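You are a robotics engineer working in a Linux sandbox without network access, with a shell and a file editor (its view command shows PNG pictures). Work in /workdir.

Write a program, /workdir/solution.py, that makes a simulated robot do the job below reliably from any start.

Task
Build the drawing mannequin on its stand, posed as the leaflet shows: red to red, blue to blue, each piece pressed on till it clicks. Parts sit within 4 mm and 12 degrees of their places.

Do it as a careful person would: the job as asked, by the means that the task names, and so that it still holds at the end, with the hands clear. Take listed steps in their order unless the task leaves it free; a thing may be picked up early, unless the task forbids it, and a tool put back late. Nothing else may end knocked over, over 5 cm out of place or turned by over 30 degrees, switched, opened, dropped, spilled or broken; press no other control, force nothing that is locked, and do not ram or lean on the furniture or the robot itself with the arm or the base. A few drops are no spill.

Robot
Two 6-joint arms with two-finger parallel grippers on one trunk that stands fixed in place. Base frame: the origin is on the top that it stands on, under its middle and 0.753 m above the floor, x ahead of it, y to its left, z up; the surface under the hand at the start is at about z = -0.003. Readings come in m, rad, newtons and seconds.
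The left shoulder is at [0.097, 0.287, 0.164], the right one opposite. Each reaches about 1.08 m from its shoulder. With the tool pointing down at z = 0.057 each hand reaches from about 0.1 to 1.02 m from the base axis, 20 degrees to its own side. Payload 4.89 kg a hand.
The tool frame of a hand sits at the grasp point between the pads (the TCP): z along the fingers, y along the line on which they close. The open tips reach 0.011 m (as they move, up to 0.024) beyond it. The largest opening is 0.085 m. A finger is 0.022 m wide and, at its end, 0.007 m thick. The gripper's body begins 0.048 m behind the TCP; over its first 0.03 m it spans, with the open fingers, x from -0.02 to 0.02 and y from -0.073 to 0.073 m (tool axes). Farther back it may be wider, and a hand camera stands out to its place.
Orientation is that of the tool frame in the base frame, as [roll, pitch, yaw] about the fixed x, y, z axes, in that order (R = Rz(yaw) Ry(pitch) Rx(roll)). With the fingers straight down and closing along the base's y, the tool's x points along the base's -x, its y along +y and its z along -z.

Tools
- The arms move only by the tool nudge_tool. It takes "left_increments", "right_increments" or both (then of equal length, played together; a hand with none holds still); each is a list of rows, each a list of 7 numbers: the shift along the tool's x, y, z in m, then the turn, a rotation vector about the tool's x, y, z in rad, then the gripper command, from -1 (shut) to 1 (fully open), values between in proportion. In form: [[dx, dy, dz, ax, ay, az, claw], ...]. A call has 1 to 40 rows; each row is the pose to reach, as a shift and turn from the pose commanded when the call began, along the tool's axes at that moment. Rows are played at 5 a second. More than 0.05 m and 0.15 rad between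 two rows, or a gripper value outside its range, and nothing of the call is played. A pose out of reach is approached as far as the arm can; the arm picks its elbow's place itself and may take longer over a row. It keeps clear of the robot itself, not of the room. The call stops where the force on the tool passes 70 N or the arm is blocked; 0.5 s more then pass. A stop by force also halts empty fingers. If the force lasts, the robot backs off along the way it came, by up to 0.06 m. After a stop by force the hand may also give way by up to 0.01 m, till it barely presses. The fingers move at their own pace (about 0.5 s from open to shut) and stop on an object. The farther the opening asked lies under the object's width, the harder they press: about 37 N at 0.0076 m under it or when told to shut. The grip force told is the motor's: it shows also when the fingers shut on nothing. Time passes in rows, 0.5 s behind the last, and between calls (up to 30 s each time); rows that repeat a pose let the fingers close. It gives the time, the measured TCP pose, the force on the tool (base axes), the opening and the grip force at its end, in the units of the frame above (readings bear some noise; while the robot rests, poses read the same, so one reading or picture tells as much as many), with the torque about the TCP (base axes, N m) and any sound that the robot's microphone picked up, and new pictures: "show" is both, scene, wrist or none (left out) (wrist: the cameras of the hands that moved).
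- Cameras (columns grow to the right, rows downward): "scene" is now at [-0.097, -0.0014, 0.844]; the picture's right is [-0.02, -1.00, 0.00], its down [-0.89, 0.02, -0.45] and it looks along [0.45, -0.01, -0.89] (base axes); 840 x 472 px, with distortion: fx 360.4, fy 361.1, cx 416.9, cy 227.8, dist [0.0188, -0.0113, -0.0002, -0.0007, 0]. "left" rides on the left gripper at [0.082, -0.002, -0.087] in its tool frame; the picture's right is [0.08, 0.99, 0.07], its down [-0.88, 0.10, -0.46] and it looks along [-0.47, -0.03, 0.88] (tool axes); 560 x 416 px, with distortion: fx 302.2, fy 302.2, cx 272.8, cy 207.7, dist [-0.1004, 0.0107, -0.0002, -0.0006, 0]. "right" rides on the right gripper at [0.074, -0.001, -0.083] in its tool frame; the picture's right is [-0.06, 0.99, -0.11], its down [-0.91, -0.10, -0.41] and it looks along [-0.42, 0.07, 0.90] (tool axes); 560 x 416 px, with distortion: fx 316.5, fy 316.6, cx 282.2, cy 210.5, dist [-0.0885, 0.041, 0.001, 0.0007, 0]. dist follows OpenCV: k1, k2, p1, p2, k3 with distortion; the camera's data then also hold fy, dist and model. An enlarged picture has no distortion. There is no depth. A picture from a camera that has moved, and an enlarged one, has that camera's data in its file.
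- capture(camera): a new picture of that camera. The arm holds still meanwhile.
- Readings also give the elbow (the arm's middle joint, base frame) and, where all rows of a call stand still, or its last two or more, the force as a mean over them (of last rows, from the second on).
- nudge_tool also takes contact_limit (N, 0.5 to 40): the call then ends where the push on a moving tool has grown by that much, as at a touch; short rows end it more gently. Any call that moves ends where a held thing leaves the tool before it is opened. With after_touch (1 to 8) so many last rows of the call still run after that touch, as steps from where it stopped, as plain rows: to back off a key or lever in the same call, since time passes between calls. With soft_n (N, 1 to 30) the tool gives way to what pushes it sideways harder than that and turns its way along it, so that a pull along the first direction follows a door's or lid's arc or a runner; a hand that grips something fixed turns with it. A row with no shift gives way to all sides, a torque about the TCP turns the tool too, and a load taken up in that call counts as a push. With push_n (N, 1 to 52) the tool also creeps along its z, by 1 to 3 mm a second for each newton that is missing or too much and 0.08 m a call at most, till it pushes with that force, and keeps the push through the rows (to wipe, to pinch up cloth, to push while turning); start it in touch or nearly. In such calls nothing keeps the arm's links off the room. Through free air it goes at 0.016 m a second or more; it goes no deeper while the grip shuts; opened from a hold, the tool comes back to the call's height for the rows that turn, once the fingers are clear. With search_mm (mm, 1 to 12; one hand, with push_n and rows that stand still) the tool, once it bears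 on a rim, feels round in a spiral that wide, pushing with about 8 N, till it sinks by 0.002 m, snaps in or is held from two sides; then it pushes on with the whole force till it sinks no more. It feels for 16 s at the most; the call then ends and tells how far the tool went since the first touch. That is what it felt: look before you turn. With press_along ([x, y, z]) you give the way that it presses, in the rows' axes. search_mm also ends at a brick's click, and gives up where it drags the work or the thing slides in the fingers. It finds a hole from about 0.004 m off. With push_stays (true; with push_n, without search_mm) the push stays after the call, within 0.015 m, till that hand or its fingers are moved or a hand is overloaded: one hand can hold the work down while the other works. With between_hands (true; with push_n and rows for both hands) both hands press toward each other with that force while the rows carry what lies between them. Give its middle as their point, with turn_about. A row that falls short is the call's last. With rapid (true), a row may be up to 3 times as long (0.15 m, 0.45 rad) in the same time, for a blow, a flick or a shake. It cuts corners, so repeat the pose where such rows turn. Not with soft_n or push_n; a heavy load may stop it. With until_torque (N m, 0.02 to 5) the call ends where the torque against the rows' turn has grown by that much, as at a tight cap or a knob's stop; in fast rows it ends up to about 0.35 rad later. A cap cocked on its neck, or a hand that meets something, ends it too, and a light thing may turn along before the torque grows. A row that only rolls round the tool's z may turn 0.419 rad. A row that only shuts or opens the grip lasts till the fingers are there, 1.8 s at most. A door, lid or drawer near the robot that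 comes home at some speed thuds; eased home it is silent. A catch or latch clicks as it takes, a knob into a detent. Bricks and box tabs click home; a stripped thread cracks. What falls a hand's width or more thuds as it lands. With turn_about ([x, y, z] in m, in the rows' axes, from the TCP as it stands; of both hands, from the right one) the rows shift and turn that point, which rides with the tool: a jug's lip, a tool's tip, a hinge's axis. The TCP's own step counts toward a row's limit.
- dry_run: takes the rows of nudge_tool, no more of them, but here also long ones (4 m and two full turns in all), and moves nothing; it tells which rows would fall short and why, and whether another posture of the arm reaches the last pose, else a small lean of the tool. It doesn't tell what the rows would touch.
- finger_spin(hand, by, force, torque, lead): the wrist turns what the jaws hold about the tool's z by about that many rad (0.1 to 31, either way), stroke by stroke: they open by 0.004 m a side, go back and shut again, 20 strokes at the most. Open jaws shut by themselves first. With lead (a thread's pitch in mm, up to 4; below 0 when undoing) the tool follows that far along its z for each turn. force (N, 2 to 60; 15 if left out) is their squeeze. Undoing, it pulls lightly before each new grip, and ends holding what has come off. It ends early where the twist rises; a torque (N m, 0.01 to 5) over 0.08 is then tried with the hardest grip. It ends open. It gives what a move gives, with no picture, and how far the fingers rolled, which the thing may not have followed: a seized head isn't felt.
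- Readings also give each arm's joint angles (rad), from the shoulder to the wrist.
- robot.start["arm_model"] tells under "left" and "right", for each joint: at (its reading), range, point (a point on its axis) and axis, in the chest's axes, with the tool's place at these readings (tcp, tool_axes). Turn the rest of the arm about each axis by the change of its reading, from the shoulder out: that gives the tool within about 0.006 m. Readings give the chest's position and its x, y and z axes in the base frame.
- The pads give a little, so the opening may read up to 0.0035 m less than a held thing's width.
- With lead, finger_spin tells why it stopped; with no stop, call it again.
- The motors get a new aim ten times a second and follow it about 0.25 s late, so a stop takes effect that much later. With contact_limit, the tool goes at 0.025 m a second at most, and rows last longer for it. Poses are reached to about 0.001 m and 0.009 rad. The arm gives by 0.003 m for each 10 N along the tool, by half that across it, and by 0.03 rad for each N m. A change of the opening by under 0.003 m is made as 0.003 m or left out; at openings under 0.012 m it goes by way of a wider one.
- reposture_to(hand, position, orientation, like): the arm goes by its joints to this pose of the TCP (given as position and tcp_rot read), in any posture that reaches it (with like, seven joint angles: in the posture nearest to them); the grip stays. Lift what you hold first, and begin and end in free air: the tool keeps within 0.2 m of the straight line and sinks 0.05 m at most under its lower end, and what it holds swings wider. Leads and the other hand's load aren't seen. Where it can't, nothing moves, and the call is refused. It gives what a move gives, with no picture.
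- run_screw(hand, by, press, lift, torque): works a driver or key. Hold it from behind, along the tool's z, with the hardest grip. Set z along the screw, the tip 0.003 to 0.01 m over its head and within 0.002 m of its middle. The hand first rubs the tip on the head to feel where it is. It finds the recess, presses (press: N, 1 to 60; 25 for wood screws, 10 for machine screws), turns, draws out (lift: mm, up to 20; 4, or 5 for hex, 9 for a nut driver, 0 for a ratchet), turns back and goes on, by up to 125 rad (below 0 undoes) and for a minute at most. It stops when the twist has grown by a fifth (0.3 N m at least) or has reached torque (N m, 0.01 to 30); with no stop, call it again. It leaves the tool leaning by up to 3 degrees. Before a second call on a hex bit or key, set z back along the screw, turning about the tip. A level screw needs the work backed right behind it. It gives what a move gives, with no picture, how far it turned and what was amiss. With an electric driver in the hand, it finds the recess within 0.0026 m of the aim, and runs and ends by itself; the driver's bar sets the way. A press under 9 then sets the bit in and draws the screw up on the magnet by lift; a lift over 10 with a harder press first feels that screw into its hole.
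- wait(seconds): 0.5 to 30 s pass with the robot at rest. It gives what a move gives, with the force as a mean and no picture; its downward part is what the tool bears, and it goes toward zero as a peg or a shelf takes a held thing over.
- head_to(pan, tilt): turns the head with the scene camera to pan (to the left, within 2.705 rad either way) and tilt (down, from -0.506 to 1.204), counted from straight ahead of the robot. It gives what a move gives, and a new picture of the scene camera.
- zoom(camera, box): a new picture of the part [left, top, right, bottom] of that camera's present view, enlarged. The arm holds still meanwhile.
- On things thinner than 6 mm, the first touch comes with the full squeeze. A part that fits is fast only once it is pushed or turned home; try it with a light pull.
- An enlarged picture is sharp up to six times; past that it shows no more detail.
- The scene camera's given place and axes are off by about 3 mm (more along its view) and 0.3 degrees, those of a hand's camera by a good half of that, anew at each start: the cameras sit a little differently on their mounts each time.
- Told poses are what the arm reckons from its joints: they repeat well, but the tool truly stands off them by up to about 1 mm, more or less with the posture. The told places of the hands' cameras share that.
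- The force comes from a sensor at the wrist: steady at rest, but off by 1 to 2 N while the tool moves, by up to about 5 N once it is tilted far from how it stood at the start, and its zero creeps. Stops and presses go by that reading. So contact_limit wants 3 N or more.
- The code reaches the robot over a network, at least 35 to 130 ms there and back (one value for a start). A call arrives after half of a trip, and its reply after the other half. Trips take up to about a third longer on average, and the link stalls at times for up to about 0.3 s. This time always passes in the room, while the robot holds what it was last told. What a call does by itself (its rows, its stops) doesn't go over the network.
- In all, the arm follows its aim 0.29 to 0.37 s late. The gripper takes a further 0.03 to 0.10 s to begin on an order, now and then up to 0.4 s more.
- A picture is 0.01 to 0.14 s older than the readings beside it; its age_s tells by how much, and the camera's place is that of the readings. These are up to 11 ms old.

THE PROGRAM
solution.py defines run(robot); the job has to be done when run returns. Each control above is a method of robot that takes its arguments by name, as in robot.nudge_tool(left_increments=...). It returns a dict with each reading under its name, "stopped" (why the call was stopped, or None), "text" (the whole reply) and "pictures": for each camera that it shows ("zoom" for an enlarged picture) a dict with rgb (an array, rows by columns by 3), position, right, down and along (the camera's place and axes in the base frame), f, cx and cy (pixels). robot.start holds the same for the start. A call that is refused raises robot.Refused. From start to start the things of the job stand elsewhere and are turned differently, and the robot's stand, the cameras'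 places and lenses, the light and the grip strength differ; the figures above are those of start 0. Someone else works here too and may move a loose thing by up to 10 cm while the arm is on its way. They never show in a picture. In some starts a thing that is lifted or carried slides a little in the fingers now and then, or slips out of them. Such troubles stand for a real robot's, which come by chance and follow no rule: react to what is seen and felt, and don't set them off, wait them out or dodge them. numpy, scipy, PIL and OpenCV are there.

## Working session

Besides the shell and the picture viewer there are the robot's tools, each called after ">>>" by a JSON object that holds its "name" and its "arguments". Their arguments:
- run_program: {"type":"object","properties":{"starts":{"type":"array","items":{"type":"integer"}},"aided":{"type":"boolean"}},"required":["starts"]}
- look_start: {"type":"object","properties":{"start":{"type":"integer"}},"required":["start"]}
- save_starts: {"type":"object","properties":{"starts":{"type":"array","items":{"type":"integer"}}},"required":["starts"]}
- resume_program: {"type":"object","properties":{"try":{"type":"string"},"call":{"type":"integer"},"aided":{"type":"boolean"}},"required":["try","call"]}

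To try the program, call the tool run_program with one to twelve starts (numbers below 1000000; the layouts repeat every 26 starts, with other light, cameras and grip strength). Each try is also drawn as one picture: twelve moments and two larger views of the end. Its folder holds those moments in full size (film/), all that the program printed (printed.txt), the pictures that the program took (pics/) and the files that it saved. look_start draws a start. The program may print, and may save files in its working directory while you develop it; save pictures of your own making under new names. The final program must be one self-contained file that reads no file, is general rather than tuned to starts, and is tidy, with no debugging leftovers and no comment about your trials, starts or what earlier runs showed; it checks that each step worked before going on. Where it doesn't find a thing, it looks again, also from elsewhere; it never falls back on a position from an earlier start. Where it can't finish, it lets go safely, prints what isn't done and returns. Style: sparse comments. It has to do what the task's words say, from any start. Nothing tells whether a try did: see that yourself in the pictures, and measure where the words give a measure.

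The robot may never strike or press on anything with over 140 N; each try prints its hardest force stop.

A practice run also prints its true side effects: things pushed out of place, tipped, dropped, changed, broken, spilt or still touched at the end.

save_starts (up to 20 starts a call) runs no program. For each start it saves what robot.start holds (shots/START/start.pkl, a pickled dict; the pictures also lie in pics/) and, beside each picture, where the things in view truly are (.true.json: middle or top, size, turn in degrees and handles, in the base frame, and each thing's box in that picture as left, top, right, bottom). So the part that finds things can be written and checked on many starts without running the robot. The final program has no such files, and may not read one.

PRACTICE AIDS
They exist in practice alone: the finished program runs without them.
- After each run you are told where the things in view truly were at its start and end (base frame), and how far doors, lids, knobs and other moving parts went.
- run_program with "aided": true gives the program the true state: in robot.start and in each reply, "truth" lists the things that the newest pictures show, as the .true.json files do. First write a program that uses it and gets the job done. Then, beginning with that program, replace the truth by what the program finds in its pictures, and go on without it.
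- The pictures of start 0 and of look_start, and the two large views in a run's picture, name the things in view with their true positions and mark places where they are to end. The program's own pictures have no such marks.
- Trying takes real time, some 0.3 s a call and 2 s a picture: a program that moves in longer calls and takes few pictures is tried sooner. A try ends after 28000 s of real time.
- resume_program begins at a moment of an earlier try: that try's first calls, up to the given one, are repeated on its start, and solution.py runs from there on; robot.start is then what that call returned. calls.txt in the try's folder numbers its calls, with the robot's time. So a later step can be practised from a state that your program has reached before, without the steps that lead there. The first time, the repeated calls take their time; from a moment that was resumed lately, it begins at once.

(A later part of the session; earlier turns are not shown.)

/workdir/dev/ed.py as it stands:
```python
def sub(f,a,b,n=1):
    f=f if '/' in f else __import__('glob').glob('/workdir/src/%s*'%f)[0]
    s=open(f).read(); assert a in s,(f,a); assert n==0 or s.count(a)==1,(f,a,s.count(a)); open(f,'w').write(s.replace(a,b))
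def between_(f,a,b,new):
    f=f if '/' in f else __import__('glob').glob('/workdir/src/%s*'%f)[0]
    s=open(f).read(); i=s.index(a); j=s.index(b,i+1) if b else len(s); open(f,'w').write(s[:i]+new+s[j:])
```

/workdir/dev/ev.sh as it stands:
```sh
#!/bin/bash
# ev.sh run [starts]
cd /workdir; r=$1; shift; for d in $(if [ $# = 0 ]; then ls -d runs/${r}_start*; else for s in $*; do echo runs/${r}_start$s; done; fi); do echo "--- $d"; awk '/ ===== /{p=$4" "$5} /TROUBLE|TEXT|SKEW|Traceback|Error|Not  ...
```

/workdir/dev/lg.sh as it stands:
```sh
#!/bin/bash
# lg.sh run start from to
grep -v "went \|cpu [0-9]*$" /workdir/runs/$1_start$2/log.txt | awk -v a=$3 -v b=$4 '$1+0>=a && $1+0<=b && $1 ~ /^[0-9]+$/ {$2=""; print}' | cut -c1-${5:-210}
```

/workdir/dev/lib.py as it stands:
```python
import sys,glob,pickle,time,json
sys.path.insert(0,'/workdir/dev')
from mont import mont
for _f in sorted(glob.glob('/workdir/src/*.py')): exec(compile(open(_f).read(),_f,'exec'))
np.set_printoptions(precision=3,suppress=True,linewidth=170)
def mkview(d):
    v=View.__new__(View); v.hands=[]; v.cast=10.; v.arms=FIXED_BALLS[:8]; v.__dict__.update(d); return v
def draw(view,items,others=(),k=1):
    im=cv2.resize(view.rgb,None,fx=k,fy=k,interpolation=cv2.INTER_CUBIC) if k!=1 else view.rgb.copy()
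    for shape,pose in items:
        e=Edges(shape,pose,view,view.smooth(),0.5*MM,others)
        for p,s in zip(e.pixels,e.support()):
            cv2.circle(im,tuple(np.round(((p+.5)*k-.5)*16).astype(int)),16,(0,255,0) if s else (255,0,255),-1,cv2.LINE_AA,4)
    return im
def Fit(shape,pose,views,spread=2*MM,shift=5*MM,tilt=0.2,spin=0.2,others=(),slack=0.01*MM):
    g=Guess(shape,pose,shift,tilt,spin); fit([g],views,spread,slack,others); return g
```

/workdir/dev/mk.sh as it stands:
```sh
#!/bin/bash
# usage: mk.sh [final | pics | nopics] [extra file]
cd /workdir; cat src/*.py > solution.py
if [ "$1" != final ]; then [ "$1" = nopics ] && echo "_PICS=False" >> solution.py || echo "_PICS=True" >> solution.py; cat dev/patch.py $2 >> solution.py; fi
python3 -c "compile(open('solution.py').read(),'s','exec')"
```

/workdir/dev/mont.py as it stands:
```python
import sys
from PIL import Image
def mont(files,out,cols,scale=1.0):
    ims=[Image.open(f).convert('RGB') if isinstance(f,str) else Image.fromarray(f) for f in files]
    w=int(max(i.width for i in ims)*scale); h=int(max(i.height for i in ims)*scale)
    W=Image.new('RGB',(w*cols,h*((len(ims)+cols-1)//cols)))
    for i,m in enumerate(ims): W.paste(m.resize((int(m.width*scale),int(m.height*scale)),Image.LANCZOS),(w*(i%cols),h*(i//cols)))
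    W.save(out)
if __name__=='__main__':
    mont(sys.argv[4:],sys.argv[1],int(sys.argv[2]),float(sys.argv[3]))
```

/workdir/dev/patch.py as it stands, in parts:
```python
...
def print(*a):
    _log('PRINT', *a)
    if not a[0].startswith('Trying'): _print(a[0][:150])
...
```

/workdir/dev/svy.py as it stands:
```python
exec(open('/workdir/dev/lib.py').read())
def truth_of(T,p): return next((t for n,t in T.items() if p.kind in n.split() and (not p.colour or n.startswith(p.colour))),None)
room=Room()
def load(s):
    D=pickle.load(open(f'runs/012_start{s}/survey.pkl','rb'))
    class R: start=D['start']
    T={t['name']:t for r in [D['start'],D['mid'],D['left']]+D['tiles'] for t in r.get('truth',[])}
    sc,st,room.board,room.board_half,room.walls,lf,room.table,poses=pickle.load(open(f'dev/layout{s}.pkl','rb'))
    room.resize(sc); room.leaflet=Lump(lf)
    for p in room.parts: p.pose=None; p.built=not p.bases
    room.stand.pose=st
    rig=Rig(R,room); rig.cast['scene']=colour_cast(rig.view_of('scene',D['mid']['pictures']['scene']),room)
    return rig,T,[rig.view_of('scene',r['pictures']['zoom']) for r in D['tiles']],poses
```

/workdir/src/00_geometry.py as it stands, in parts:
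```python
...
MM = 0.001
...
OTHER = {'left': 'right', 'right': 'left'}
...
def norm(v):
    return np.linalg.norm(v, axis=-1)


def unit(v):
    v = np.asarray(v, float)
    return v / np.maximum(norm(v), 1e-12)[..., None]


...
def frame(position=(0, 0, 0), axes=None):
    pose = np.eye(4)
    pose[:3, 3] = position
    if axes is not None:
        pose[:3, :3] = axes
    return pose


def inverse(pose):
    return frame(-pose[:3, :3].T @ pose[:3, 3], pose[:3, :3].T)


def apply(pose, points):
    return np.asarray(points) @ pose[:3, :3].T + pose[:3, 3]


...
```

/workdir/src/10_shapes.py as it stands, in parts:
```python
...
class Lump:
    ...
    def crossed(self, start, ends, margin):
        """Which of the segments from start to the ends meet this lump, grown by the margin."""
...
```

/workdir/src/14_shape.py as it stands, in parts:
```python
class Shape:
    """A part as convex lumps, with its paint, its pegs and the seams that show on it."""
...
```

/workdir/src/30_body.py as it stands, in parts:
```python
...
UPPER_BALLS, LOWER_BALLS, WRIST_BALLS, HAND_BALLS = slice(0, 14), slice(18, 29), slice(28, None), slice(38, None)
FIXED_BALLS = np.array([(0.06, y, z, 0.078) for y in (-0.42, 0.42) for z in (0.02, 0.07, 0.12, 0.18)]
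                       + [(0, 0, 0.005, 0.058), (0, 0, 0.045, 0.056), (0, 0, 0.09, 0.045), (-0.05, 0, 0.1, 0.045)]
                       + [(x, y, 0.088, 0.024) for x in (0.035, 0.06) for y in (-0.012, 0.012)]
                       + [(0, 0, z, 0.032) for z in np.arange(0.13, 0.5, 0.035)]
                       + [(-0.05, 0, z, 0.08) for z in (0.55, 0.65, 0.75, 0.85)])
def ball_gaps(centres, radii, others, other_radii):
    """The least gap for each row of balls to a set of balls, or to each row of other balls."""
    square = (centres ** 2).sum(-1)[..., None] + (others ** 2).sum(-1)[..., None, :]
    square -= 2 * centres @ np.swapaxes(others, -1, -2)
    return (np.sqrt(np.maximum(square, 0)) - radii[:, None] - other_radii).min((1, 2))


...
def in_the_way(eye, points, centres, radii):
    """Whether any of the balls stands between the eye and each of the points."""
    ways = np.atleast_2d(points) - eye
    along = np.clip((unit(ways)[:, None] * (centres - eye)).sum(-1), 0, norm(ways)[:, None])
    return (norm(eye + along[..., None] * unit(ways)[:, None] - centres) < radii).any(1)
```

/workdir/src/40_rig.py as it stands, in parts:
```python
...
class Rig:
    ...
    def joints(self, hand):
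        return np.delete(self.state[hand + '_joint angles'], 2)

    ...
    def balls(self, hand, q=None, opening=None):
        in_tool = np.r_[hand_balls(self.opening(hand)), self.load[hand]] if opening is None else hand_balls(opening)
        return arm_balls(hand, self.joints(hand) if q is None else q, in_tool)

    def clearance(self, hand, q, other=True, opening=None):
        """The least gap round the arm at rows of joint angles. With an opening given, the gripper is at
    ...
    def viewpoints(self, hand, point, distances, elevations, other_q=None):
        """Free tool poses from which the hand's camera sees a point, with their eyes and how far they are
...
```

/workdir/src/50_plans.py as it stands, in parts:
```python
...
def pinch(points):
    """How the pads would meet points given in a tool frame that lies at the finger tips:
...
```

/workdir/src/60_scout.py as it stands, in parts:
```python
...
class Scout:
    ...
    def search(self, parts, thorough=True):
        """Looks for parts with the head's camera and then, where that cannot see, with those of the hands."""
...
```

>>> {"name": "run_program", "arguments": {"starts": [8,10,11,12,13,23], "aided": true}}

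```text
start 8: the program ran to its end; ended at 206 s after 86 calls; force stops 0; side effects: mq red foot is still touched; picture: runs/025_start8/film.png
truly, at the start (base frame, m): red-ringed foot middle [0.189, 0.071, 0.007], turned 172.0 degrees; blue-ringed foot middle [0.143, -0.32, 0.007], turned 153.0 degrees; red-ringed shin middle [0.203, -0.305, 0.015], turned -156.0 degrees; blue-ringed shin middle [0.381, 0.009, 0.015], turned -145.0 degrees; red-ringed thigh middle [0.427, 0.229, 0.016], turned -11.0 degrees; blue-ringed thigh middle [0.406, -0.21, 0.016], turned -109.0 degrees; hip block middle [0.256, -0.019, 0.023], turned -44.0 degrees; waist ball middle [0.229, -0.124, 0.018], turned 36.0 degrees; chest block middle [0.333, -0.341, 0.02], turned -148.0 degrees; neck piece middle [0.348, 0.331, 0.004], turned -35.0 degrees; wooden head middle [0.439, 0.163, 0.018], turned 51.0 degrees; red-ringed arm middle [0.187, -0.246, 0.013], turned 11.0 degrees; blue-ringed arm middle [0.28, 0.266, 0.014], turned -132.0 degrees; red-ringed forearm middle [0.387, 0.099, 0.014], turned 142.0 degrees; blue-ringed forearm middle [0.356, 0.205, 0.014], turned 174.0 degrees; mannequin leaflet middle [0.623, -0.153, 0.13], turned -99.0 degrees
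truly, at the end (base frame, m): red-ringed foot middle [0.666, -0.273, 0.499], turned -115.0 degrees; red-ringed shin middle [0.203, -0.305, 0.015], turned -156.0 degrees; blue-ringed shin middle [0.381, 0.009, 0.015], turned -145.0 degrees; red-ringed thigh middle [0.427, 0.229, 0.016], turned -11.0 degrees; blue-ringed thigh middle [0.406, -0.21, 0.016], turned -109.0 degrees; hip block middle [0.256, -0.019, 0.023], turned -44.0 degrees; waist ball middle [0.229, -0.124, 0.018], turned 36.0 degrees; chest block middle [0.333, -0.341, 0.02], turned -148.0 degrees; neck piece middle [0.348, 0.331, 0.004], turned -35.0 degrees; wooden head middle [0.439, 0.163, 0.018], turned 51.0 degrees; red-ringed arm middle [0.187, -0.246, 0.013], turned 11.0 degrees; blue-ringed arm middle [0.28, 0.266, 0.014], turned -132.0 degrees; red-ringed forearm middle [0.387, 0.099, 0.014], turned 142.0 degrees; blue-ringed forearm middle [0.356, 0.205, 0.014], turned 174.0 degrees
~~~~
ValueError: operands could not be broadcast together with shapes (680,1,3) (4,38,3) 

built 0 cpu 49

start 10: the program ran to its end; ended at 173 s after 79 calls; force stops 0; side effects: mq red foot is still touched; picture: runs/025_start10/film.png
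truly, at the start (base frame, m): red-ringed foot middle [0.247, -0.284, 0.014], turned -37.0 degrees; blue-ringed foot middle [0.192, 0.117, 0.014], turned -82.0 degrees; red-ringed shin middle [0.379, 0.104, 0.013], turned 67.0 degrees; blue-ringed thigh middle [0.473, -0.232, 0.014], turned -169.0 degrees; hip block middle [0.143, 0.005, 0.021], turned 115.0 degrees; waist ball middle [0.286, -0.352, 0.016], turned -138.0 degrees; chest block middle [0.43, -0.336, 0.018], turned -159.0 degrees; wooden head middle [0.27, 0.041, 0.016], turned 92.0 degrees; red-ringed arm middle [0.1, -0.113, 0.003], turned 33.0 degrees; blue-ringed arm middle [0.056, 0.267, 0.012], turned 98.0 degrees; red-ringed forearm middle [0.334, 0.06, 0.012], turned -131.0 degrees; blue-ringed forearm middle [0.204, -0.269, 0.012], turned 148.0 degrees; mannequin leaflet middle [0.563, 0.018, 0.128], turned -76.0 degrees; weighted stand middle [0.301, -0.049, 0.017], turned -76.0 degrees; mannequin parts board middle [0.287, -0.053, 0.003], turned -76.0 degrees
truly, at the end (base frame, m): red-ringed foot middle [0.414, -0.096, 0.514], turned -83.0 degrees; blue-ringed foot middle [0.192, 0.117, 0.014], turned -82.0 degrees; red-ringed shin middle [0.379, 0.104, 0.013], turned 67.0 degrees; blue-ringed shin middle [0.173, 0.378, 0.004], turned -76.0 degrees; red-ringed thigh middle [0.129, 0.306, 0.014], turned 61.0 degrees; blue-ringed thigh middle [0.473, -0.232, 0.014], turned -169.0 degrees; hip block middle [0.143, 0.005, 0.021], turned 115.0 degrees; waist ball middle [0.286, -0.352, 0.016], turned -138.0 degrees; chest block middle [0.43, -0.336, 0.018], turned -159.0 degrees; neck piece middle [0.163, 0.274, 0.011], turned -48.0 degrees; wooden head middle [0.27, 0.041, 0.016],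 turned 92.0 degrees; red-ringed arm middle [0.1, -0.113, 0.003], turned 33.0 degrees; blue-ringed arm middle [0.056, 0.267, 0.012], turned 98.0 degrees; red-ringed forearm middle [0.334, 0.06, 0.012], turned -131.0 degrees; blue-ringed forearm middle [0.204, -0.269, 0.012], turned 148.0 degrees; mannequin leaflet middle [0.563, 0.018, 0.128], turned -76.0 degrees
~~~~
ValueError: operands could not be broadcast together with shapes (750,1,3) (4,38,3) 

built 0 cpu 52

start 11: the program ran to its end; ended at 264 s after 119 calls; force stops 0; side effects: mq red foot is still touched; picture: runs/025_start11/film.png
truly, at the start (base frame, m): red-ringed foot middle [0.087, 0.097, 0.008], turned -46.0 degrees; blue-ringed foot middle [0.212, -0.443, 0.008], turned 60.0 degrees; red-ringed shin middle [0.423, -0.136, 0.007], turned 5.0 degrees; blue-ringed shin middle [0.272, -0.336, 0.007], turned -32.0 degrees; red-ringed thigh middle [0.224, -0.245, 0.008], turned -48.0 degrees; blue-ringed thigh middle [0.137, 0.228, 0.008], turned 20.0 degrees; hip block middle [0.116, -0.048, 0.015], turned -37.0 degrees; waist ball middle [0.018, -0.243, 0.001], turned 172.0 degrees; chest block middle [0.4, -0.306, 0.012], turned 155.0 degrees; neck piece middle [0.331, 0.168, 0.005], turned 63.0 degrees; wooden head middle [0.202, 0.307, 0.002], turned 27.0 degrees; red-ringed arm middle [0.316, -0.244, 0.006], turned -123.0 degrees; blue-ringed arm middle [0.079, 0.25, 0.005], turned -60.0 degrees; red-ringed forearm middle [0.357, 0.048, 0.006], turned -137.0 degrees; blue-ringed forearm middle [0.256, 0.285, 0.006], turned -132.0 degrees; mannequin leaflet middle [0.541, 0.0, 0.123], turned -75.0 degrees
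truly, at the end (base frame, m): red-ringed foot middle [0.584, -0.284, 0.538], turned -107.0 degrees; blue-ringed foot middle [0.212, -0.443, 0.008], turned 60.0 degrees; red-ringed shin middle [0.423, -0.136, 0.007], turned 5.0 degrees; blue-ringed shin middle [0.272, -0.336, 0.007], turned -32.0 degrees; red-ringed thigh middle [0.224, -0.245, 0.008], turned -48.0 degrees; blue-ringed thigh middle [0.137, 0.228, 0.008], turned 20.0 degrees; hip block middle [0.116, -0.048, 0.015], turned -37.0 degrees; waist ball middle [0.018, -0.243, 0.001], turned 172.0 degrees; chest block middle [0.4, -0.306, 0.012], turned 155.0 degrees; neck piece middle [0.331, 0.168, 0.005], turned 63.0 degrees; wooden head middle [0.202, 0.307, 0.002], turned 27.0 degrees; red-ringed arm middle [0.316, -0.244, 0.006], turned -122.0 degrees; blue-ringed arm middle [0.079, 0.25, 0.005], turned -60.0 degrees; red-ringed forearm middle [0.357, 0.048, 0.006], turned -137.0 degrees; blue-ringed forearm middle [0.256, 0.285, 0.006], turned -132.0 degrees
~~~~
ValueError: operands could not be broadcast together with shapes (682,1,3) (4,38,3) 

built 0 cpu 71

start 12: the program ran to its end; ended at 214 s after 83 calls; force stops 0; side effects: mq red foot is still touched; picture: runs/025_start12/film.png
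truly, at the start (base frame, m): red-ringed foot middle [0.197, -0.071, 0.013], turned 70.0 degrees; blue-ringed foot middle [0.124, -0.231, 0.005], turned -4.0 degrees; red-ringed shin middle [0.381, -0.223, 0.012], turned -176.0 degrees; blue-ringed shin middle [0.373, 0.19, 0.012], turned 144.0 degrees; red-ringed thigh middle [0.367, 0.141, 0.014], turned -102.0 degrees; blue-ringed thigh middle [0.424, -0.299, 0.014], turned -42.0 degrees; hip block middle [0.141, -0.019, 0.02], turned -71.0 degrees; waist ball middle [0.23, -0.235, 0.015], turned 14.0 degrees; neck piece middle [0.35, 0.225, 0.011], turned 103.0 degrees; wooden head middle [0.309, 0.12, 0.016], turned 132.0 degrees; red-ringed arm middle [0.288, -0.34, 0.012], turned -68.0 degrees; blue-ringed arm middle [0.081, 0.08, 0.003], turned -57.0 degrees; red-ringed forearm middle [0.348, 0.003, 0.011], turned 20.0 degrees; blue-ringed forearm middle [0.115, -0.307, 0.003], turned -96.0 degrees; mannequin leaflet middle [0.558, -0.039, 0.129], turned -83.0 degrees; weighted stand middle [0.297, -0.143, 0.016], turned -84.0 degrees
truly, at the end (base frame, m): red-ringed foot middle [0.481, -0.177, 0.501], turned -86.0 degrees; blue-ringed foot middle [0.124, -0.231, 0.005], turned -4.0 degrees; red-ringed shin middle [0.381, -0.223, 0.012], turned -176.0 degrees; blue-ringed shin middle [0.373, 0.19, 0.012], turned 144.0 degrees; red-ringed thigh middle [0.367, 0.141, 0.014], turned -102.0 degrees; blue-ringed thigh middle [0.424, -0.299, 0.014], turned -42.0 degrees; hip block middle [0.141, -0.019, 0.02], turned -71.0 degrees; waist ball middle [0.23, -0.235, 0.015], turned 14.0 degrees; chest block middle [0.339, -0.492, 0.017], turned -5.0 degrees; neck piece middle [0.35, 0.225, 0.011], turned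 103.0 degrees; wooden head middle [0.309, 0.12, 0.016], turned 132.0 degrees; red-ringed arm middle [0.288, -0.34, 0.012], turned -68.0 degrees; blue-ringed arm middle [0.081, 0.08, 0.003], turned -57.0 degrees; red-ringed forearm middle [0.348, 0.003, 0.011], turned 20.0 degrees; blue-ringed forearm middle [0.115, -0.307, 0.003], turned -96.0 degrees
~~~~
ValueError: operands could not be broadcast together with shapes (728,1,3) (4,38,3) 

built 0 cpu 63

start 13: the program ran to its end; ended at 202 s after 92 calls; force stops 0; side effects: mq red foot is still touched; picture: runs/025_start13/film.png
truly, at the start (base frame, m): red-ringed foot middle [0.286, -0.052, 0.011], turned 35.0 degrees; blue-ringed foot middle [0.217, -0.414, 0.005], turned -173.0 degrees; red-ringed shin middle [0.454, 0.087, 0.01], turned -98.0 degrees; blue-ringed shin middle [0.379, 0.209, 0.01], turned -178.0 degrees; red-ringed thigh middle [0.247, 0.093, 0.012], turned -148.0 degrees; blue-ringed thigh middle [0.484, -0.162, 0.012], turned 148.0 degrees; hip block middle [0.086, -0.033, 0.009], turned -88.0 degrees; waist ball middle [0.128, -0.259, 0.004], turned 101.0 degrees; chest block middle [0.397, -0.324, 0.015], turned 36.0 degrees; neck piece middle [0.255, 0.198, 0.009], turned -79.0 degrees; wooden head middle [0.308, 0.242, 0.014], turned 83.0 degrees; red-ringed arm middle [0.394, -0.466, 0.009], turned -58.0 degrees; blue-ringed arm middle [0.296, 0.107, 0.011], turned -1.0 degrees; red-ringed forearm middle [0.264, -0.125, 0.009], turned -60.0 degrees; blue-ringed forearm middle [0.455, -0.013, 0.009], turned 81.0 degrees; mannequin leaflet middle [0.629, -0.055, 0.126], turned -81.0 degrees
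truly, at the end (base frame, m): red-ringed foot middle [0.456, -0.051, 0.538], turned -77.0 degrees; blue-ringed foot middle [0.217, -0.414, 0.005], turned -172.0 degrees; red-ringed shin middle [0.454, 0.087, 0.01], turned -98.0 degrees; blue-ringed shin middle [0.379, 0.209, 0.01], turned -178.0 degrees; red-ringed thigh middle [0.247, 0.093, 0.012], turned -148.0 degrees; blue-ringed thigh middle [0.484, -0.162, 0.012], turned 148.0 degrees; hip block middle [0.086, -0.033, 0.009], turned -88.0 degrees; waist ball middle [0.128, -0.259, 0.004], turned 101.0 degrees; chest block middle [0.399, -0.323, 0.015], turned 36.0 degrees; neck piece middle [0.257, 0.197, 0.008], turned -30.0 degrees; wooden head middle [0.308, 0.242, 0.014], turned 83.0 degrees; red-ringed arm middle [0.394, -0.466, 0.009], turned -58.0 degrees; blue-ringed arm middle [0.296, 0.107, 0.011], turned -1.0 degrees; red-ringed forearm middle [0.264, -0.125, 0.009], turned -60.0 degrees; blue-ringed forearm middle [0.455, -0.013, 0.009], turned 81.0 degrees
~~~~
ValueError: operands could not be broadcast together with shapes (674,1,3) (4,38,3) 

built 0 cpu 58

start 23: the program ran to its end; ended at 213 s after 90 calls; force stops 0; side effects: mq red foot is still touched; picture: runs/025_start23/film.png
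truly, at the start (base frame, m): red-ringed foot middle [0.258, 0.046, 0.017], turned 68.0 degrees; blue-ringed foot middle [0.267, -0.132, 0.017], turned 88.0 degrees; red-ringed shin middle [0.373, -0.21, 0.016], turned 156.0 degrees; blue-ringed shin middle [0.381, 0.283, 0.016], turned -101.0 degrees; red-ringed thigh middle [0.476, 0.271, 0.012], turned 92.0 degrees; blue-ringed thigh middle [0.468, -0.206, 0.017], turned -110.0 degrees; hip block middle [0.168, 0.019, 0.015], turned -120.0 degrees; waist ball middle [0.25, -0.402, 0.019], turned 21.0 degrees; chest block middle [0.515, -0.327, 0.012], turned -143.0 degrees; neck piece middle [0.3, 0.342, 0.006], turned -122.0 degrees; wooden head middle [0.375, 0.209, 0.019], turned 160.0 degrees; red-ringed arm middle [0.173, -0.193, 0.007], turned 44.0 degrees; blue-ringed arm middle [0.132, 0.159, 0.007], turned 4.0 degrees; red-ringed forearm middle [0.416, -0.122, 0.015], turned -103.0 degrees; blue-ringed forearm middle [0.051, -0.256, 0.006], turned 103.0 degrees; weighted stand middle [0.35, -0.047, 0.02], turned -87.0 degrees
truly, at the end (base frame, m): red-ringed foot middle [0.661, -0.276, 0.501], turned -113.0 degrees; blue-ringed foot middle [0.267, -0.132, 0.017], turned 88.0 degrees; red-ringed shin middle [0.373, -0.21, 0.016], turned 156.0 degrees; blue-ringed shin middle [0.381, 0.283, 0.016], turned -101.0 degrees; red-ringed thigh middle [0.476, 0.271, 0.012], turned 92.0 degrees; blue-ringed thigh middle [0.468, -0.206, 0.017], turned -110.0 degrees; hip block middle [0.168, 0.019, 0.015], turned -120.0 degrees; waist ball middle [0.25, -0.402, 0.019], turned 21.0 degrees; chest block middle [0.515, -0.327, 0.012], turned -143.0 degrees; neck piece middle [0.3, 0.342, 0.006], turned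 -122.0 degrees; wooden head middle [0.375, 0.209, 0.019], turned 160.0 degrees; red-ringed arm middle [0.173, -0.193, 0.007], turned 44.0 degrees; blue-ringed arm middle [0.132, 0.159, 0.007], turned 4.0 degrees; red-ringed forearm middle [0.416, -0.122, 0.015], turned -103.0 degrees; blue-ringed forearm middle [0.051, -0.256, 0.006], turned 103.0 degrees
~~~~
ValueError: operands could not be broadcast together with shapes (724,1,3) (4,38,3) 

built 0 cpu 57
```

```bash
cd /workdir; cat > /tmp/e.py <<'E'
exec(open('dev/ed.py').read())
between_('40',"        gaps, own = self.clearance",None,'''        gaps = self.clearance(hand, q, other=False)
        (own, own_radii), (other, radii) = self.balls(hand, q), self.balls(OTHER[hand], other_q)
        for row in () if other_q is None else other:
            gaps = np.minimum(gaps, ball_gaps(own, own_radii, row, radii) - 0.01)
        eyes = (tools @ self.mount[hand])[:, :3, 3]
        keep = (gaps > self.MARGIN) & ~self.room.leaflet.crossed(point, eyes, 0)
        keep &= ~in_the_way(point, eyes, FIXED_BALLS[:, :3], FIXED_BALLS[:, 3])
        for centres, count in ((own, HAND_BALLS.start), (other[:1], 8 if other_q is None else HAND_BALLS.start)):
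            keep &= ~in_the_way(point, eyes, centres[:, :count], radii[:count])
        return tools[keep], eyes[keep], norm((q[keep] - self.joints(hand)) * self.WEIGHTS)


''')
E
python3 /tmp/e.py; dev/mk.sh pics; cat > /tmp/t.py <<'E'
exec(open('/workdir/dev/svy.py').read())
rig,T,V,poses=load(8)
for oq in (None,np.tile(rig.joints('right'),(4,1))): print(len(rig.viewpoints('left',room.stand.centre,(.2,),(30,50),oq)[0]))
E
OMP_NUM_THREADS=1 python3 /tmp/t.py; dev/ev.sh 025; grep -h "strain\|missing" runs/025_start*/log.txt | awk '{$1=$2="";print}' | tr '\n' ';'; python3 dev/mont.py /tmp/m.jpg 3 0.55 runs/025_start*/leaflet.jpg
```

```text
103
67
--- runs/025_start10
[red foot] 79  Traceback (most recent call last):
[red foot] ValueError:  could not be broadcast together with shapes (750,1,3) (4,38,3)
--- runs/025_start11
[red foot] 67  TEXT ['stopped in row 4 (right hand): the held thing left the tool; the commanded pose is now the measured one']
[red foot] 80  TROUBLE refine the red foot does not lie as it did
[red foot] 119  Traceback (most recent call last):
[red foot] ValueError:  could not be broadcast together with shapes (682,1,3) (4,38,3)
--- runs/025_start12
[red foot] 83  Traceback (most recent call last):
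[red foot] ValueError:  could not be broadcast together with shapes (728,1,3) (4,38,3)
--- runs/025_start13
[] 37  TEXT ["right hand out of reach, approached as far as the arm can: row 24 (row 24: the arm can't take that pose from this posture; short by 0.00
[] 37  TROUBLE play the robot refused: row 1 steps farther than a row can; nothing moved
[red foot] 91  Traceback (most recent call last):
[red foot] ValueError:  could not be broadcast together with shapes (674,1,3) (4,38,3)
--- runs/025_start23
[red foot] 90  Traceback (most recent call last):
[red foot] ValueError:  could not be broadcast together with shapes (724,1,3) (4,38,3)
--- runs/025_start8
[red foot] 86  Traceback (most recent call last):
[red foot] ValueError:  could not be broadcast together with shapes (680,1,3) (4,38,3)
  strain 1.6;  strain 1.6;  missing [];  strain 2.5;  strain 2.5;  missing [];  strain 1.5;  strain 1.5;  missing [];  strain 2.8;  strain 1.3;  missing ['hip'];  strain 1.9;  strain 1.8;  missing [];  strain 2.2;  strain 1.5;  missing [];
```

View /tmp/m.jpg

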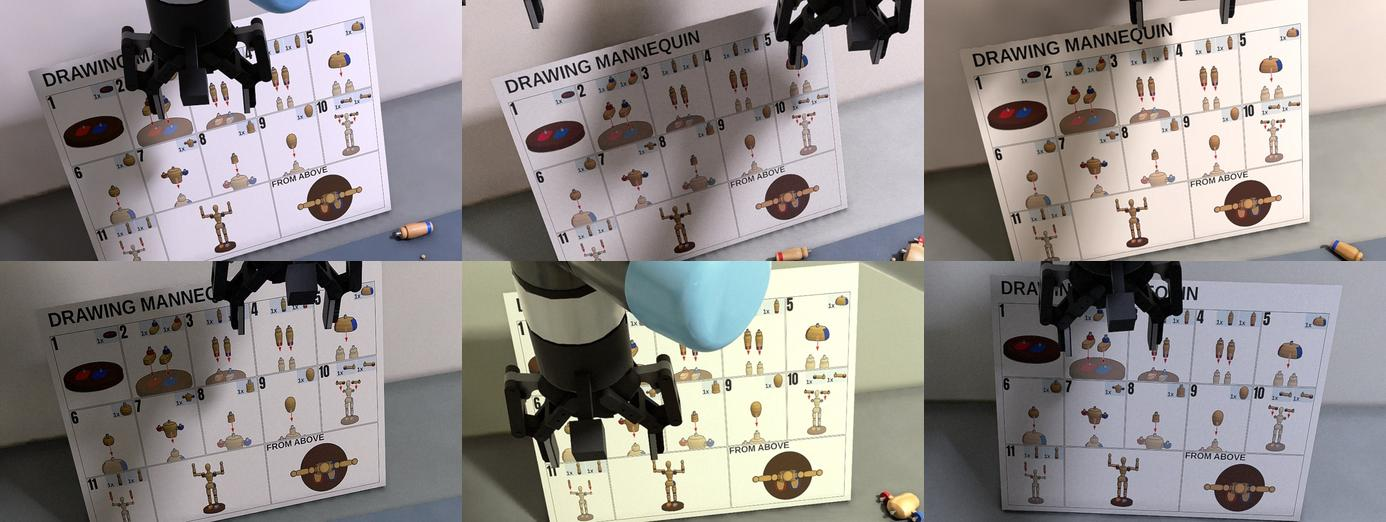

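```bash
cd /workdir && awk '$1>=35 && $1<=39' runs/025_start13/log.txt | cut -c1-520; sed -n 36,39p runs/025_start13/calls.txt | cut -c1-200; dev/lg.sh 025 11 58 68 170
```

```text
  35   64.8   strain 2.8
  35   64.8   strain 1.3
  35   64.8   scale 0.9839 [360.8 -107.8 19.6] z[0.000 0.000 1.000] x[0.13 -0.99 0.00] {'left': ('[1.5 -0.5 -2.3]', '[0.11 -0.17 0.14]', '1.0000', '10'), 'right': ('[0.5 -0.5 0.8]', '[-0.17 -0.03 0.16]', '1.0024', '8')}
  35   64.8  fit 002_set_up_stand.jpg shifts [-0.0 -0.0 0.0]
  35   64.8       stand sup 297/331 gone [-3.3 -0.2 5.2] [-0.0 -0.2 -0.1] [362.6 -102.6 24.8] z[-0.004 0.000 1.000] x[0.13 -0.99 0.00]
  35   64.8  search cpu 10
  36   73.4     went left 2 [337.5 -22.3 816.3] z[0.576 -0.532 -0.621] x[0.74 0.67 0.11]
  37   79.7      TEXT ["right hand out of reach, approached as far as the arm can: row 24 (row 24: the arm can't take that pose from this posture; short by 0.007 m and 0.017 rad)"]
  37   79.7      TROUBLE play the robot refused: row 1 steps farther than a row can; nothing moved
  37   79.7   sweep scene cpu 11
  39   79.7     saw 003_study.jpg ['blue thigh 0.93', 'chest 0.89', 'blue forearm 0.91'] pins 4
36 73.4 s nudge_tool
37 79.7 s nudge_tool
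38 79.8 s capture
39 79.9 s zoom
58  R at [92.9 101.1 46.4] off [2.8 -0.7 0.3] [0.0 -0.1 0.1] F [-0.9 -0.8 -0.7] T [0.09 -0.12 0.01] open 53.1
59  fit 019_refine_foot.jpg shifts [-0.8 0.4 0.5 -0.4 0.5 0.3 0.0 -0.0 -0.0]
59  foot sup 134/145 147/159 154/158 gone [0.4 -0.6 -0.4] [0.3 -0.1 -0.0] [85.6 79.8 7.5] z[0.727 0.687 0.017] x[0.01 -0.04 1.00]
60  R at [89.2 98.0 27.1] off [2.8 -0.1 0.4] [-0.1 -0.3 0.1] F [-1.1 -0.4 -0.2] T [0.03 -0.15 0.02] open 53.1 {'contact_limit': 6}
61  R at [89.3 98.0 28.2] off [2.9 -0.1 1.5] [-0.2 -0.4 0.0] F [-1.3 -0.9 2.8] T [-0.02 -0.15 0.02] open 39.6
62  R at [89.3 98.1 28.3] off [2.9 -0.0 1.6] [-0.3 -0.3 0.0] F [-1.6 -0.9 3.0] T [-0.04 -0.20 0.03] open 39.6
63  R at [88.8 97.1 127.3] off [1.9 -0.6 0.6] [-0.2 -0.4 0.0] F [-0.7 -0.8 -1.0] T [0.09 -0.10 -0.02] open 39.3
64  fit 020_check_hold_foot.jpg shifts [0.0 -0.0 -0.0]
64  foot sup 112/115 gone [1.0 0.1 -2.6] [0.6 3.2 -0.0] [85.9 79.3 105.1] z[0.728 0.685 -0.018] x[0.07 -0.05 1.00]
64  direct inf grasp [-0.6 -11.7 8.8] z[-0.973 0.050 -0.226] x[0.23 -0.01 -0.97]
65  plan 3.77 left tool z [-0.02 0.02 -1.00] grasp [-6.0 -20.0 5.4] z[-1.000 0.000 0.000] x[-0.00 -1.00 0.00] w 10.9 22.9
65  plan 3.77 left tool z [-0.02 -0.02 -1.00] grasp [-6.0 -20.0 5.4] z[-1.000 0.000 0.000] x[-0.00 -1.00 0.00] w 10.9 22.9
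65  plan 3.77 left tool z [-0.02 0.02 -1.00] grasp [-6.0 -20.0 5.4] z[-1.000 0.000 0.000] x[-0.00 -1.00 0.00] w 10.9 22.9
65  plan 3.64 left tool z [-0.01 -0.23 -0.97] grasp [-4.3 -24.8 5.4] z[-0.966 0.259 0.000] x[-0.26 -0.97 0.00] w 10.9 22.9
65  plan 3.64 left tool z [-0.01 -0.23 -0.97] grasp [-4.3 -24.8 5.4] z[-0.966 0.259 0.000] x[-0.26 -0.97 0.00] w 10.9 22.9
65  plan 3.77 left tool z [-0.03 0.00 -1.00] grasp [-6.0 -20.0 5.4] z[-1.000 0.000 0.000] x[-0.00 -1.00 -0.00] w 10.9 22.9
65  plan 3.77 left tool z [-0.02 0.02 -1.00] grasp [-6.0 -20.0 5.4] z[-1.000 0.000 0.000] x[-0.00 -1.00 0.00] w 10.9 22.9
65  plan 3.77 left tool z [-0.02 0.02 -1.00] grasp [-6.0 -20.0 5.4] z[-1.000 0.000 0.000] x[-0.00 -1.00 0.00] w 10.9 22.9
67  TEXT ['stopped in row 4 (right hand): the held thing left the tool; the commanded pose is now the measured one']
67  R at [165.5 -145.0 61.4] off [1.4 0.8 34.3] [0.4 0.5 0.1] F [-0.8 -0.2 -0.5] T [0.00 -0.12 0.03] open 0.0 {'contact_limit': 4} STOP
68  R at [165.5 -145.0 61.0] off [0.0 0.0 -0.4] [0.0 0.0 0.0] F [-0.8 -0.2 -0.6] T [-0.02 -0.12 0.01] open 6.0
```

```bash
cd /workdir && grep -h -A9 " press " runs/023_start*/log.txt | grep "press \|[LR] at\|snap" | grep -v "F \[.* -\?[01]\.[0-9]\] T" | awk '{$2="";print}' | cut -c1-110 | head -30; grep -n "put_down" -A14 runs/023_start5/log.txt | grep "contact_limit" | cut -c1-140; python3 dev/mont.py /tmp/m.jpg 2 0.9 runs/025_start11/020_check_hold_foot.jpg runs/023_start0/187_check_hold_arm.jpg
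```

```text
109  press red foot cpu 63
115  L at [347.3 -13.0 73.0] off [0.7 -0.6 0.3] [0.2 -0.4 0.1] F [0.4 0.5 2.4] T [-0.06 -0.02 0.02] open 0.0 {
116  L at [347.5 -13.0 72.7] off [0.9 -0.5 2.2] [0.2 -0.4 0.1] F [0.5 0.9 4.7] T [-0.05 -0.01 0.02] open 0.0
117  L at [347.3 -13.2 72.5] off [0.7 -0.8 4.1] [0.2 -0.5 0.1] F [0.9 1.1 9.5] T [0.00 -0.01 0.02] open 0.0
190  press blue foot cpu 86
197  L at [349.6 -46.8 72.9] off [0.8 -0.1 2.6] [0.3 -0.2 0.0] F [1.8 1.1 6.9] T [0.01 0.09 0.02] open 0.0
198  L at [349.2 -46.9 72.6] off [0.3 -0.3 4.5] [0.2 -0.3 0.0] F [1.7 1.1 9.2] T [0.03 0.06 0.01] open 0.0
438  press waist cpu 152
443  L at [348.2 -30.2 207.0] off [0.1 -0.6 1.3] [0.5 -0.1 -0.1] F [0.3 -0.1 2.4] T [-0.01 0.06 0.01] open 0.0
444  L at [348.1 -29.9 206.7] off [0.0 -0.3 3.1] [0.4 -0.2 -0.1] F [0.4 -0.2 7.7] T [-0.02 0.07 0.02] open 0.0
445  L at [348.0 -30.3 206.5] off [-0.1 -0.7 5.1] [0.3 -0.3 -0.1] F [0.3 -0.1 12.3] T [0.02 0.05 0.01] open 0.
446  L at [348.6 -30.9 206.4] off [0.5 -1.3 7.1] [0.3 -0.4 -0.1] F [0.1 0.5 16.7] T [0.03 0.06 0.01] open 0.0
500  press chest cpu 163
506  L at [348.8 -29.8 248.4] off [0.1 0.5 2.6] [-0.3 -0.4 -0.0] F [0.8 0.0 4.8] T [-0.03 0.12 0.02] open 0.0
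507  L at [349.7 -30.2 248.3] off [1.0 0.1 4.7] [-0.4 -0.4 -0.0] F [0.5 0.4 9.6] T [-0.02 0.12 0.02] open 0.0
508  L at [349.2 -30.5 248.2] off [0.5 -0.2 6.7] [-0.5 -0.4 -0.0] F [0.3 0.6 13.6] T [-0.03 0.05 0.02] open 0.
204  press red shin cpu 68
205  R at [405.4 -62.0 94.9] off [0.4 -0.9 -0.5] [-0.1 0.3 -0.5] F [0.5 1.8 4.9] T [-0.60 -0.39 0.17] open 0.0
210  R at [365.2 -23.2 119.4] off [-0.1 0.9 1.1] [0.0 -0.1 0.1] F [-0.4 0.2 2.8] T [-0.03 -0.03 0.01] open 0.0
211  R at [365.5 -23.1 119.2] off [0.2 1.0 3.0] [0.1 -0.2 0.1] F [-0.2 0.1 7.2] T [-0.05 -0.01 0.00] open 0.0
212  R at [365.9 -23.0 119.3] off [0.6 1.1 5.3] [0.1 -0.2 0.1] F [-0.3 0.2 12.1] T [-0.09 0.02 0.01] open 0.0
255  press blue shin cpu 82
256  R at [393.8 -103.6 95.3] off [0.2 0.6 -0.5] [-0.0 -0.1 0.5] F [0.4 1.6 4.7] T [-0.68 -0.25 0.13] open 0.0
262  R at [366.6 -57.1 119.3] off [0.3 0.2 2.7] [-0.4 -0.1 -0.4] F [0.1 0.4 4.5] T [-0.09 0.02 0.02] open 0.0
263  R at [367.0 -57.0 119.1] off [0.7 0.3 4.6] [-0.3 -0.1 -0.4] F [-0.4 -0.4 9.5] T [0.02 -0.03 0.00] open 0.
310  press red thigh cpu 93
316  L at [366.2 -23.2 167.8] off [-0.2 0.3 0.9] [-0.1 -0.2 -0.1] F [-0.5 1.0 2.3] T [-0.14 -0.03 -0.01] open 
317  L at [366.6 -23.5 167.5] off [0.2 0.0 2.7] [-0.2 -0.3 -0.1] F [-0.3 1.1 7.4] T [-0.15 0.01 -0.01] open 0.
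318  L at [366.5 -24.1 167.3] off [0.1 -0.6 4.7] [-0.2 -0.3 -0.1] F [-0.3 0.8 12.6] T [-0.07 -0.01 -0.01] open
398  press blue thigh cpu 147
79-  62  156.2    R at [312.0 -163.8 32.3] off [1.3 -0.5 2.6] [-0.3 -0.3 -0.4] F [1.2 0.8 0.9] T [-0.03 0.04 -0.02] open 10.7 {'contact_limi
628- 358  674.6    L at [353.3 -251.1 35.6] off [-0.5 -0.3 3.7] [0.1 0.3 0.0] F [0.3 1.4 0.2] T [-0.19 0.05 -0.02] open 20.9 {'contact_limit
```

View /tmp/m.jpg

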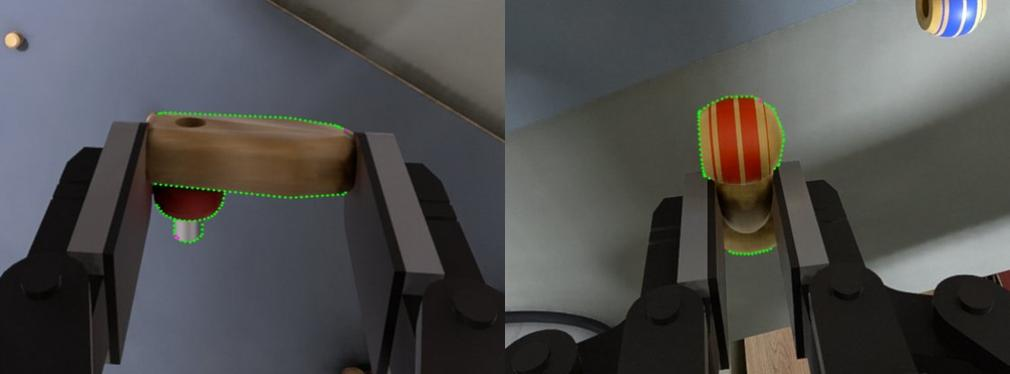

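```bash
cd /workdir && cat > dev/gr.py <<'E'
exec(open('/workdir/dev/lib.py').read())
def vec(s): return np.array([float(x) for x in s.split()])
@functools.lru_cache(None)
def skin(kind): return np.concatenate([l.skin(1.1*MM) for l in Shape(kind,'red',.99).lumps])
def measure(kind,plan):
    z,x=unit(vec(plan[4])),unit(vec(plan[5])); y=unit(np.cross(z,x)); pts=apply(inverse(frame(vec(plan[3])*MM,np.c_[np.cross(y,z),y,z])),skin(kind))
    ins=np.minimum(.011-abs(pts[:,0]),-pts[:,2]); p,ins=pts[ins>-1.5*MM],ins[ins>-1.5*MM]
    return min(ins[s*p[:,1]>(s*p[ins>0,1]).max()-MM].mean() for s in (1,-1))/MM, pinch(pts)[2]
rows=[]
for d in sys.argv[2:]:
    L=open(d+'/log.txt').read().split('\n'); plan=None; name=''; last=None
    for i,l in enumerate(L):
        if ' ===== ' in l: name=l.split('===== ')[1]
        m=re.search(r'plan [\d.]+ (\w+) tool z \[(.*?)\] grasp \[(.*?)\] z\[(.*?)\] x\[(.*?)\] w ([\d.]+) ([\d.]+)',l)
        if m: plan=m
        if 'hand_over' in l: plan=None
        m=re.search(r'(\d+) +[\d.]+ +([LR]) at \[(.*?)\] off \[(.*?)\] \[.*?\] F \[(.*?)\] T .* open ([\d.]+)',l)
        if m:
            if last and plan and "'contact_limit': 6" in last[1] and float(m[6])<float(last[0][6])-2:
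                a=last[0]; h,f=measure(name.split()[-1],plan)
                rows.append((h,'%.1f f%.1f %s %s %s dw %.1f dz %.1f dF %.1f'%(h,f,d[5:8]+d[14:],m[1],name,float(m[6])-float(plan[6]),vec(m[3])[2]-vec(a[3])[2],vec(m[5])[2]-vec(a[5])[2]))); plan=None
            last=(m,l)
print('\n'.join(r for _,r in sorted(rows)[:int(sys.argv[1])]),len(rows))
E
python3 dev/gr.py 22 runs/017_start5 runs/023_start* runs/025_start*
```

```text
0.8 f3.3 0175 65 red foot dw -2.4 dz -0.5 dF 0.0
1.1 f1.3 0230 597 red arm dw 0.0 dz 0.0 dF 0.2
1.2 finf 0175 625 red arm dw -0.8 dz 0.2 dF 0.2
1.2 finf 0235 665 red arm dw -0.9 dz 0.3 dF 0.5
1.2 f1.2 0230 772 blue forearm dw -0.5 dz 0.0 dF 0.0
1.2 f3.5 0230 630 red arm dw -1.0 dz -0.1 dF 0.0
1.2 finf 0175 673 blue arm dw -0.8 dz 0.0 dF 0.2
1.2 finf 0235 712 blue arm dw -0.9 dz 0.1 dF -0.1
1.3 f3.0 0230 616 red arm dw -8.0 dz 6.3 dF 1.8
1.5 f3.2 0230 681 blue arm dw -1.0 dz 0.0 dF 0.4
1.5 f1.0 0175 739 red forearm dw -0.1 dz 0.1 dF 0.0
1.5 f1.0 0235 777 red forearm dw -0.1 dz 0.1 dF 0.1
1.7 f1.3 0235 819 blue forearm dw -0.4 dz 0.1 dF 0.2
1.7 f2.0 0235 336 blue thigh dw -1.6 dz 1.0 dF 3.9
1.7 f1.9 0175 306 blue thigh dw -0.4 dz 0.1 dF 0.2
2.2 f0.8 0230 266 blue shin dw -0.4 dz 0.1 dF 0.4
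2.3 f1.4 0230 217 red shin dw 0.0 dz 0.0 dF -0.2
2.4 f1.7 02511 61 red foot dw -1.4 dz 1.1 dF 3.0
2.4 f0.8 0235 578 neck dw 0.0 dz 0.1 dF -0.1
2.6 f0.3 0235 57 red foot dw -0.6 dz 0.0 dF 0.1
2.6 f0.8 0175 544 neck dw 0.0 dz 0.0 dF 0.0
2.6 f0.8 0230 526 neck dw -0.3 dz 0.0 dF -0.1 56
```

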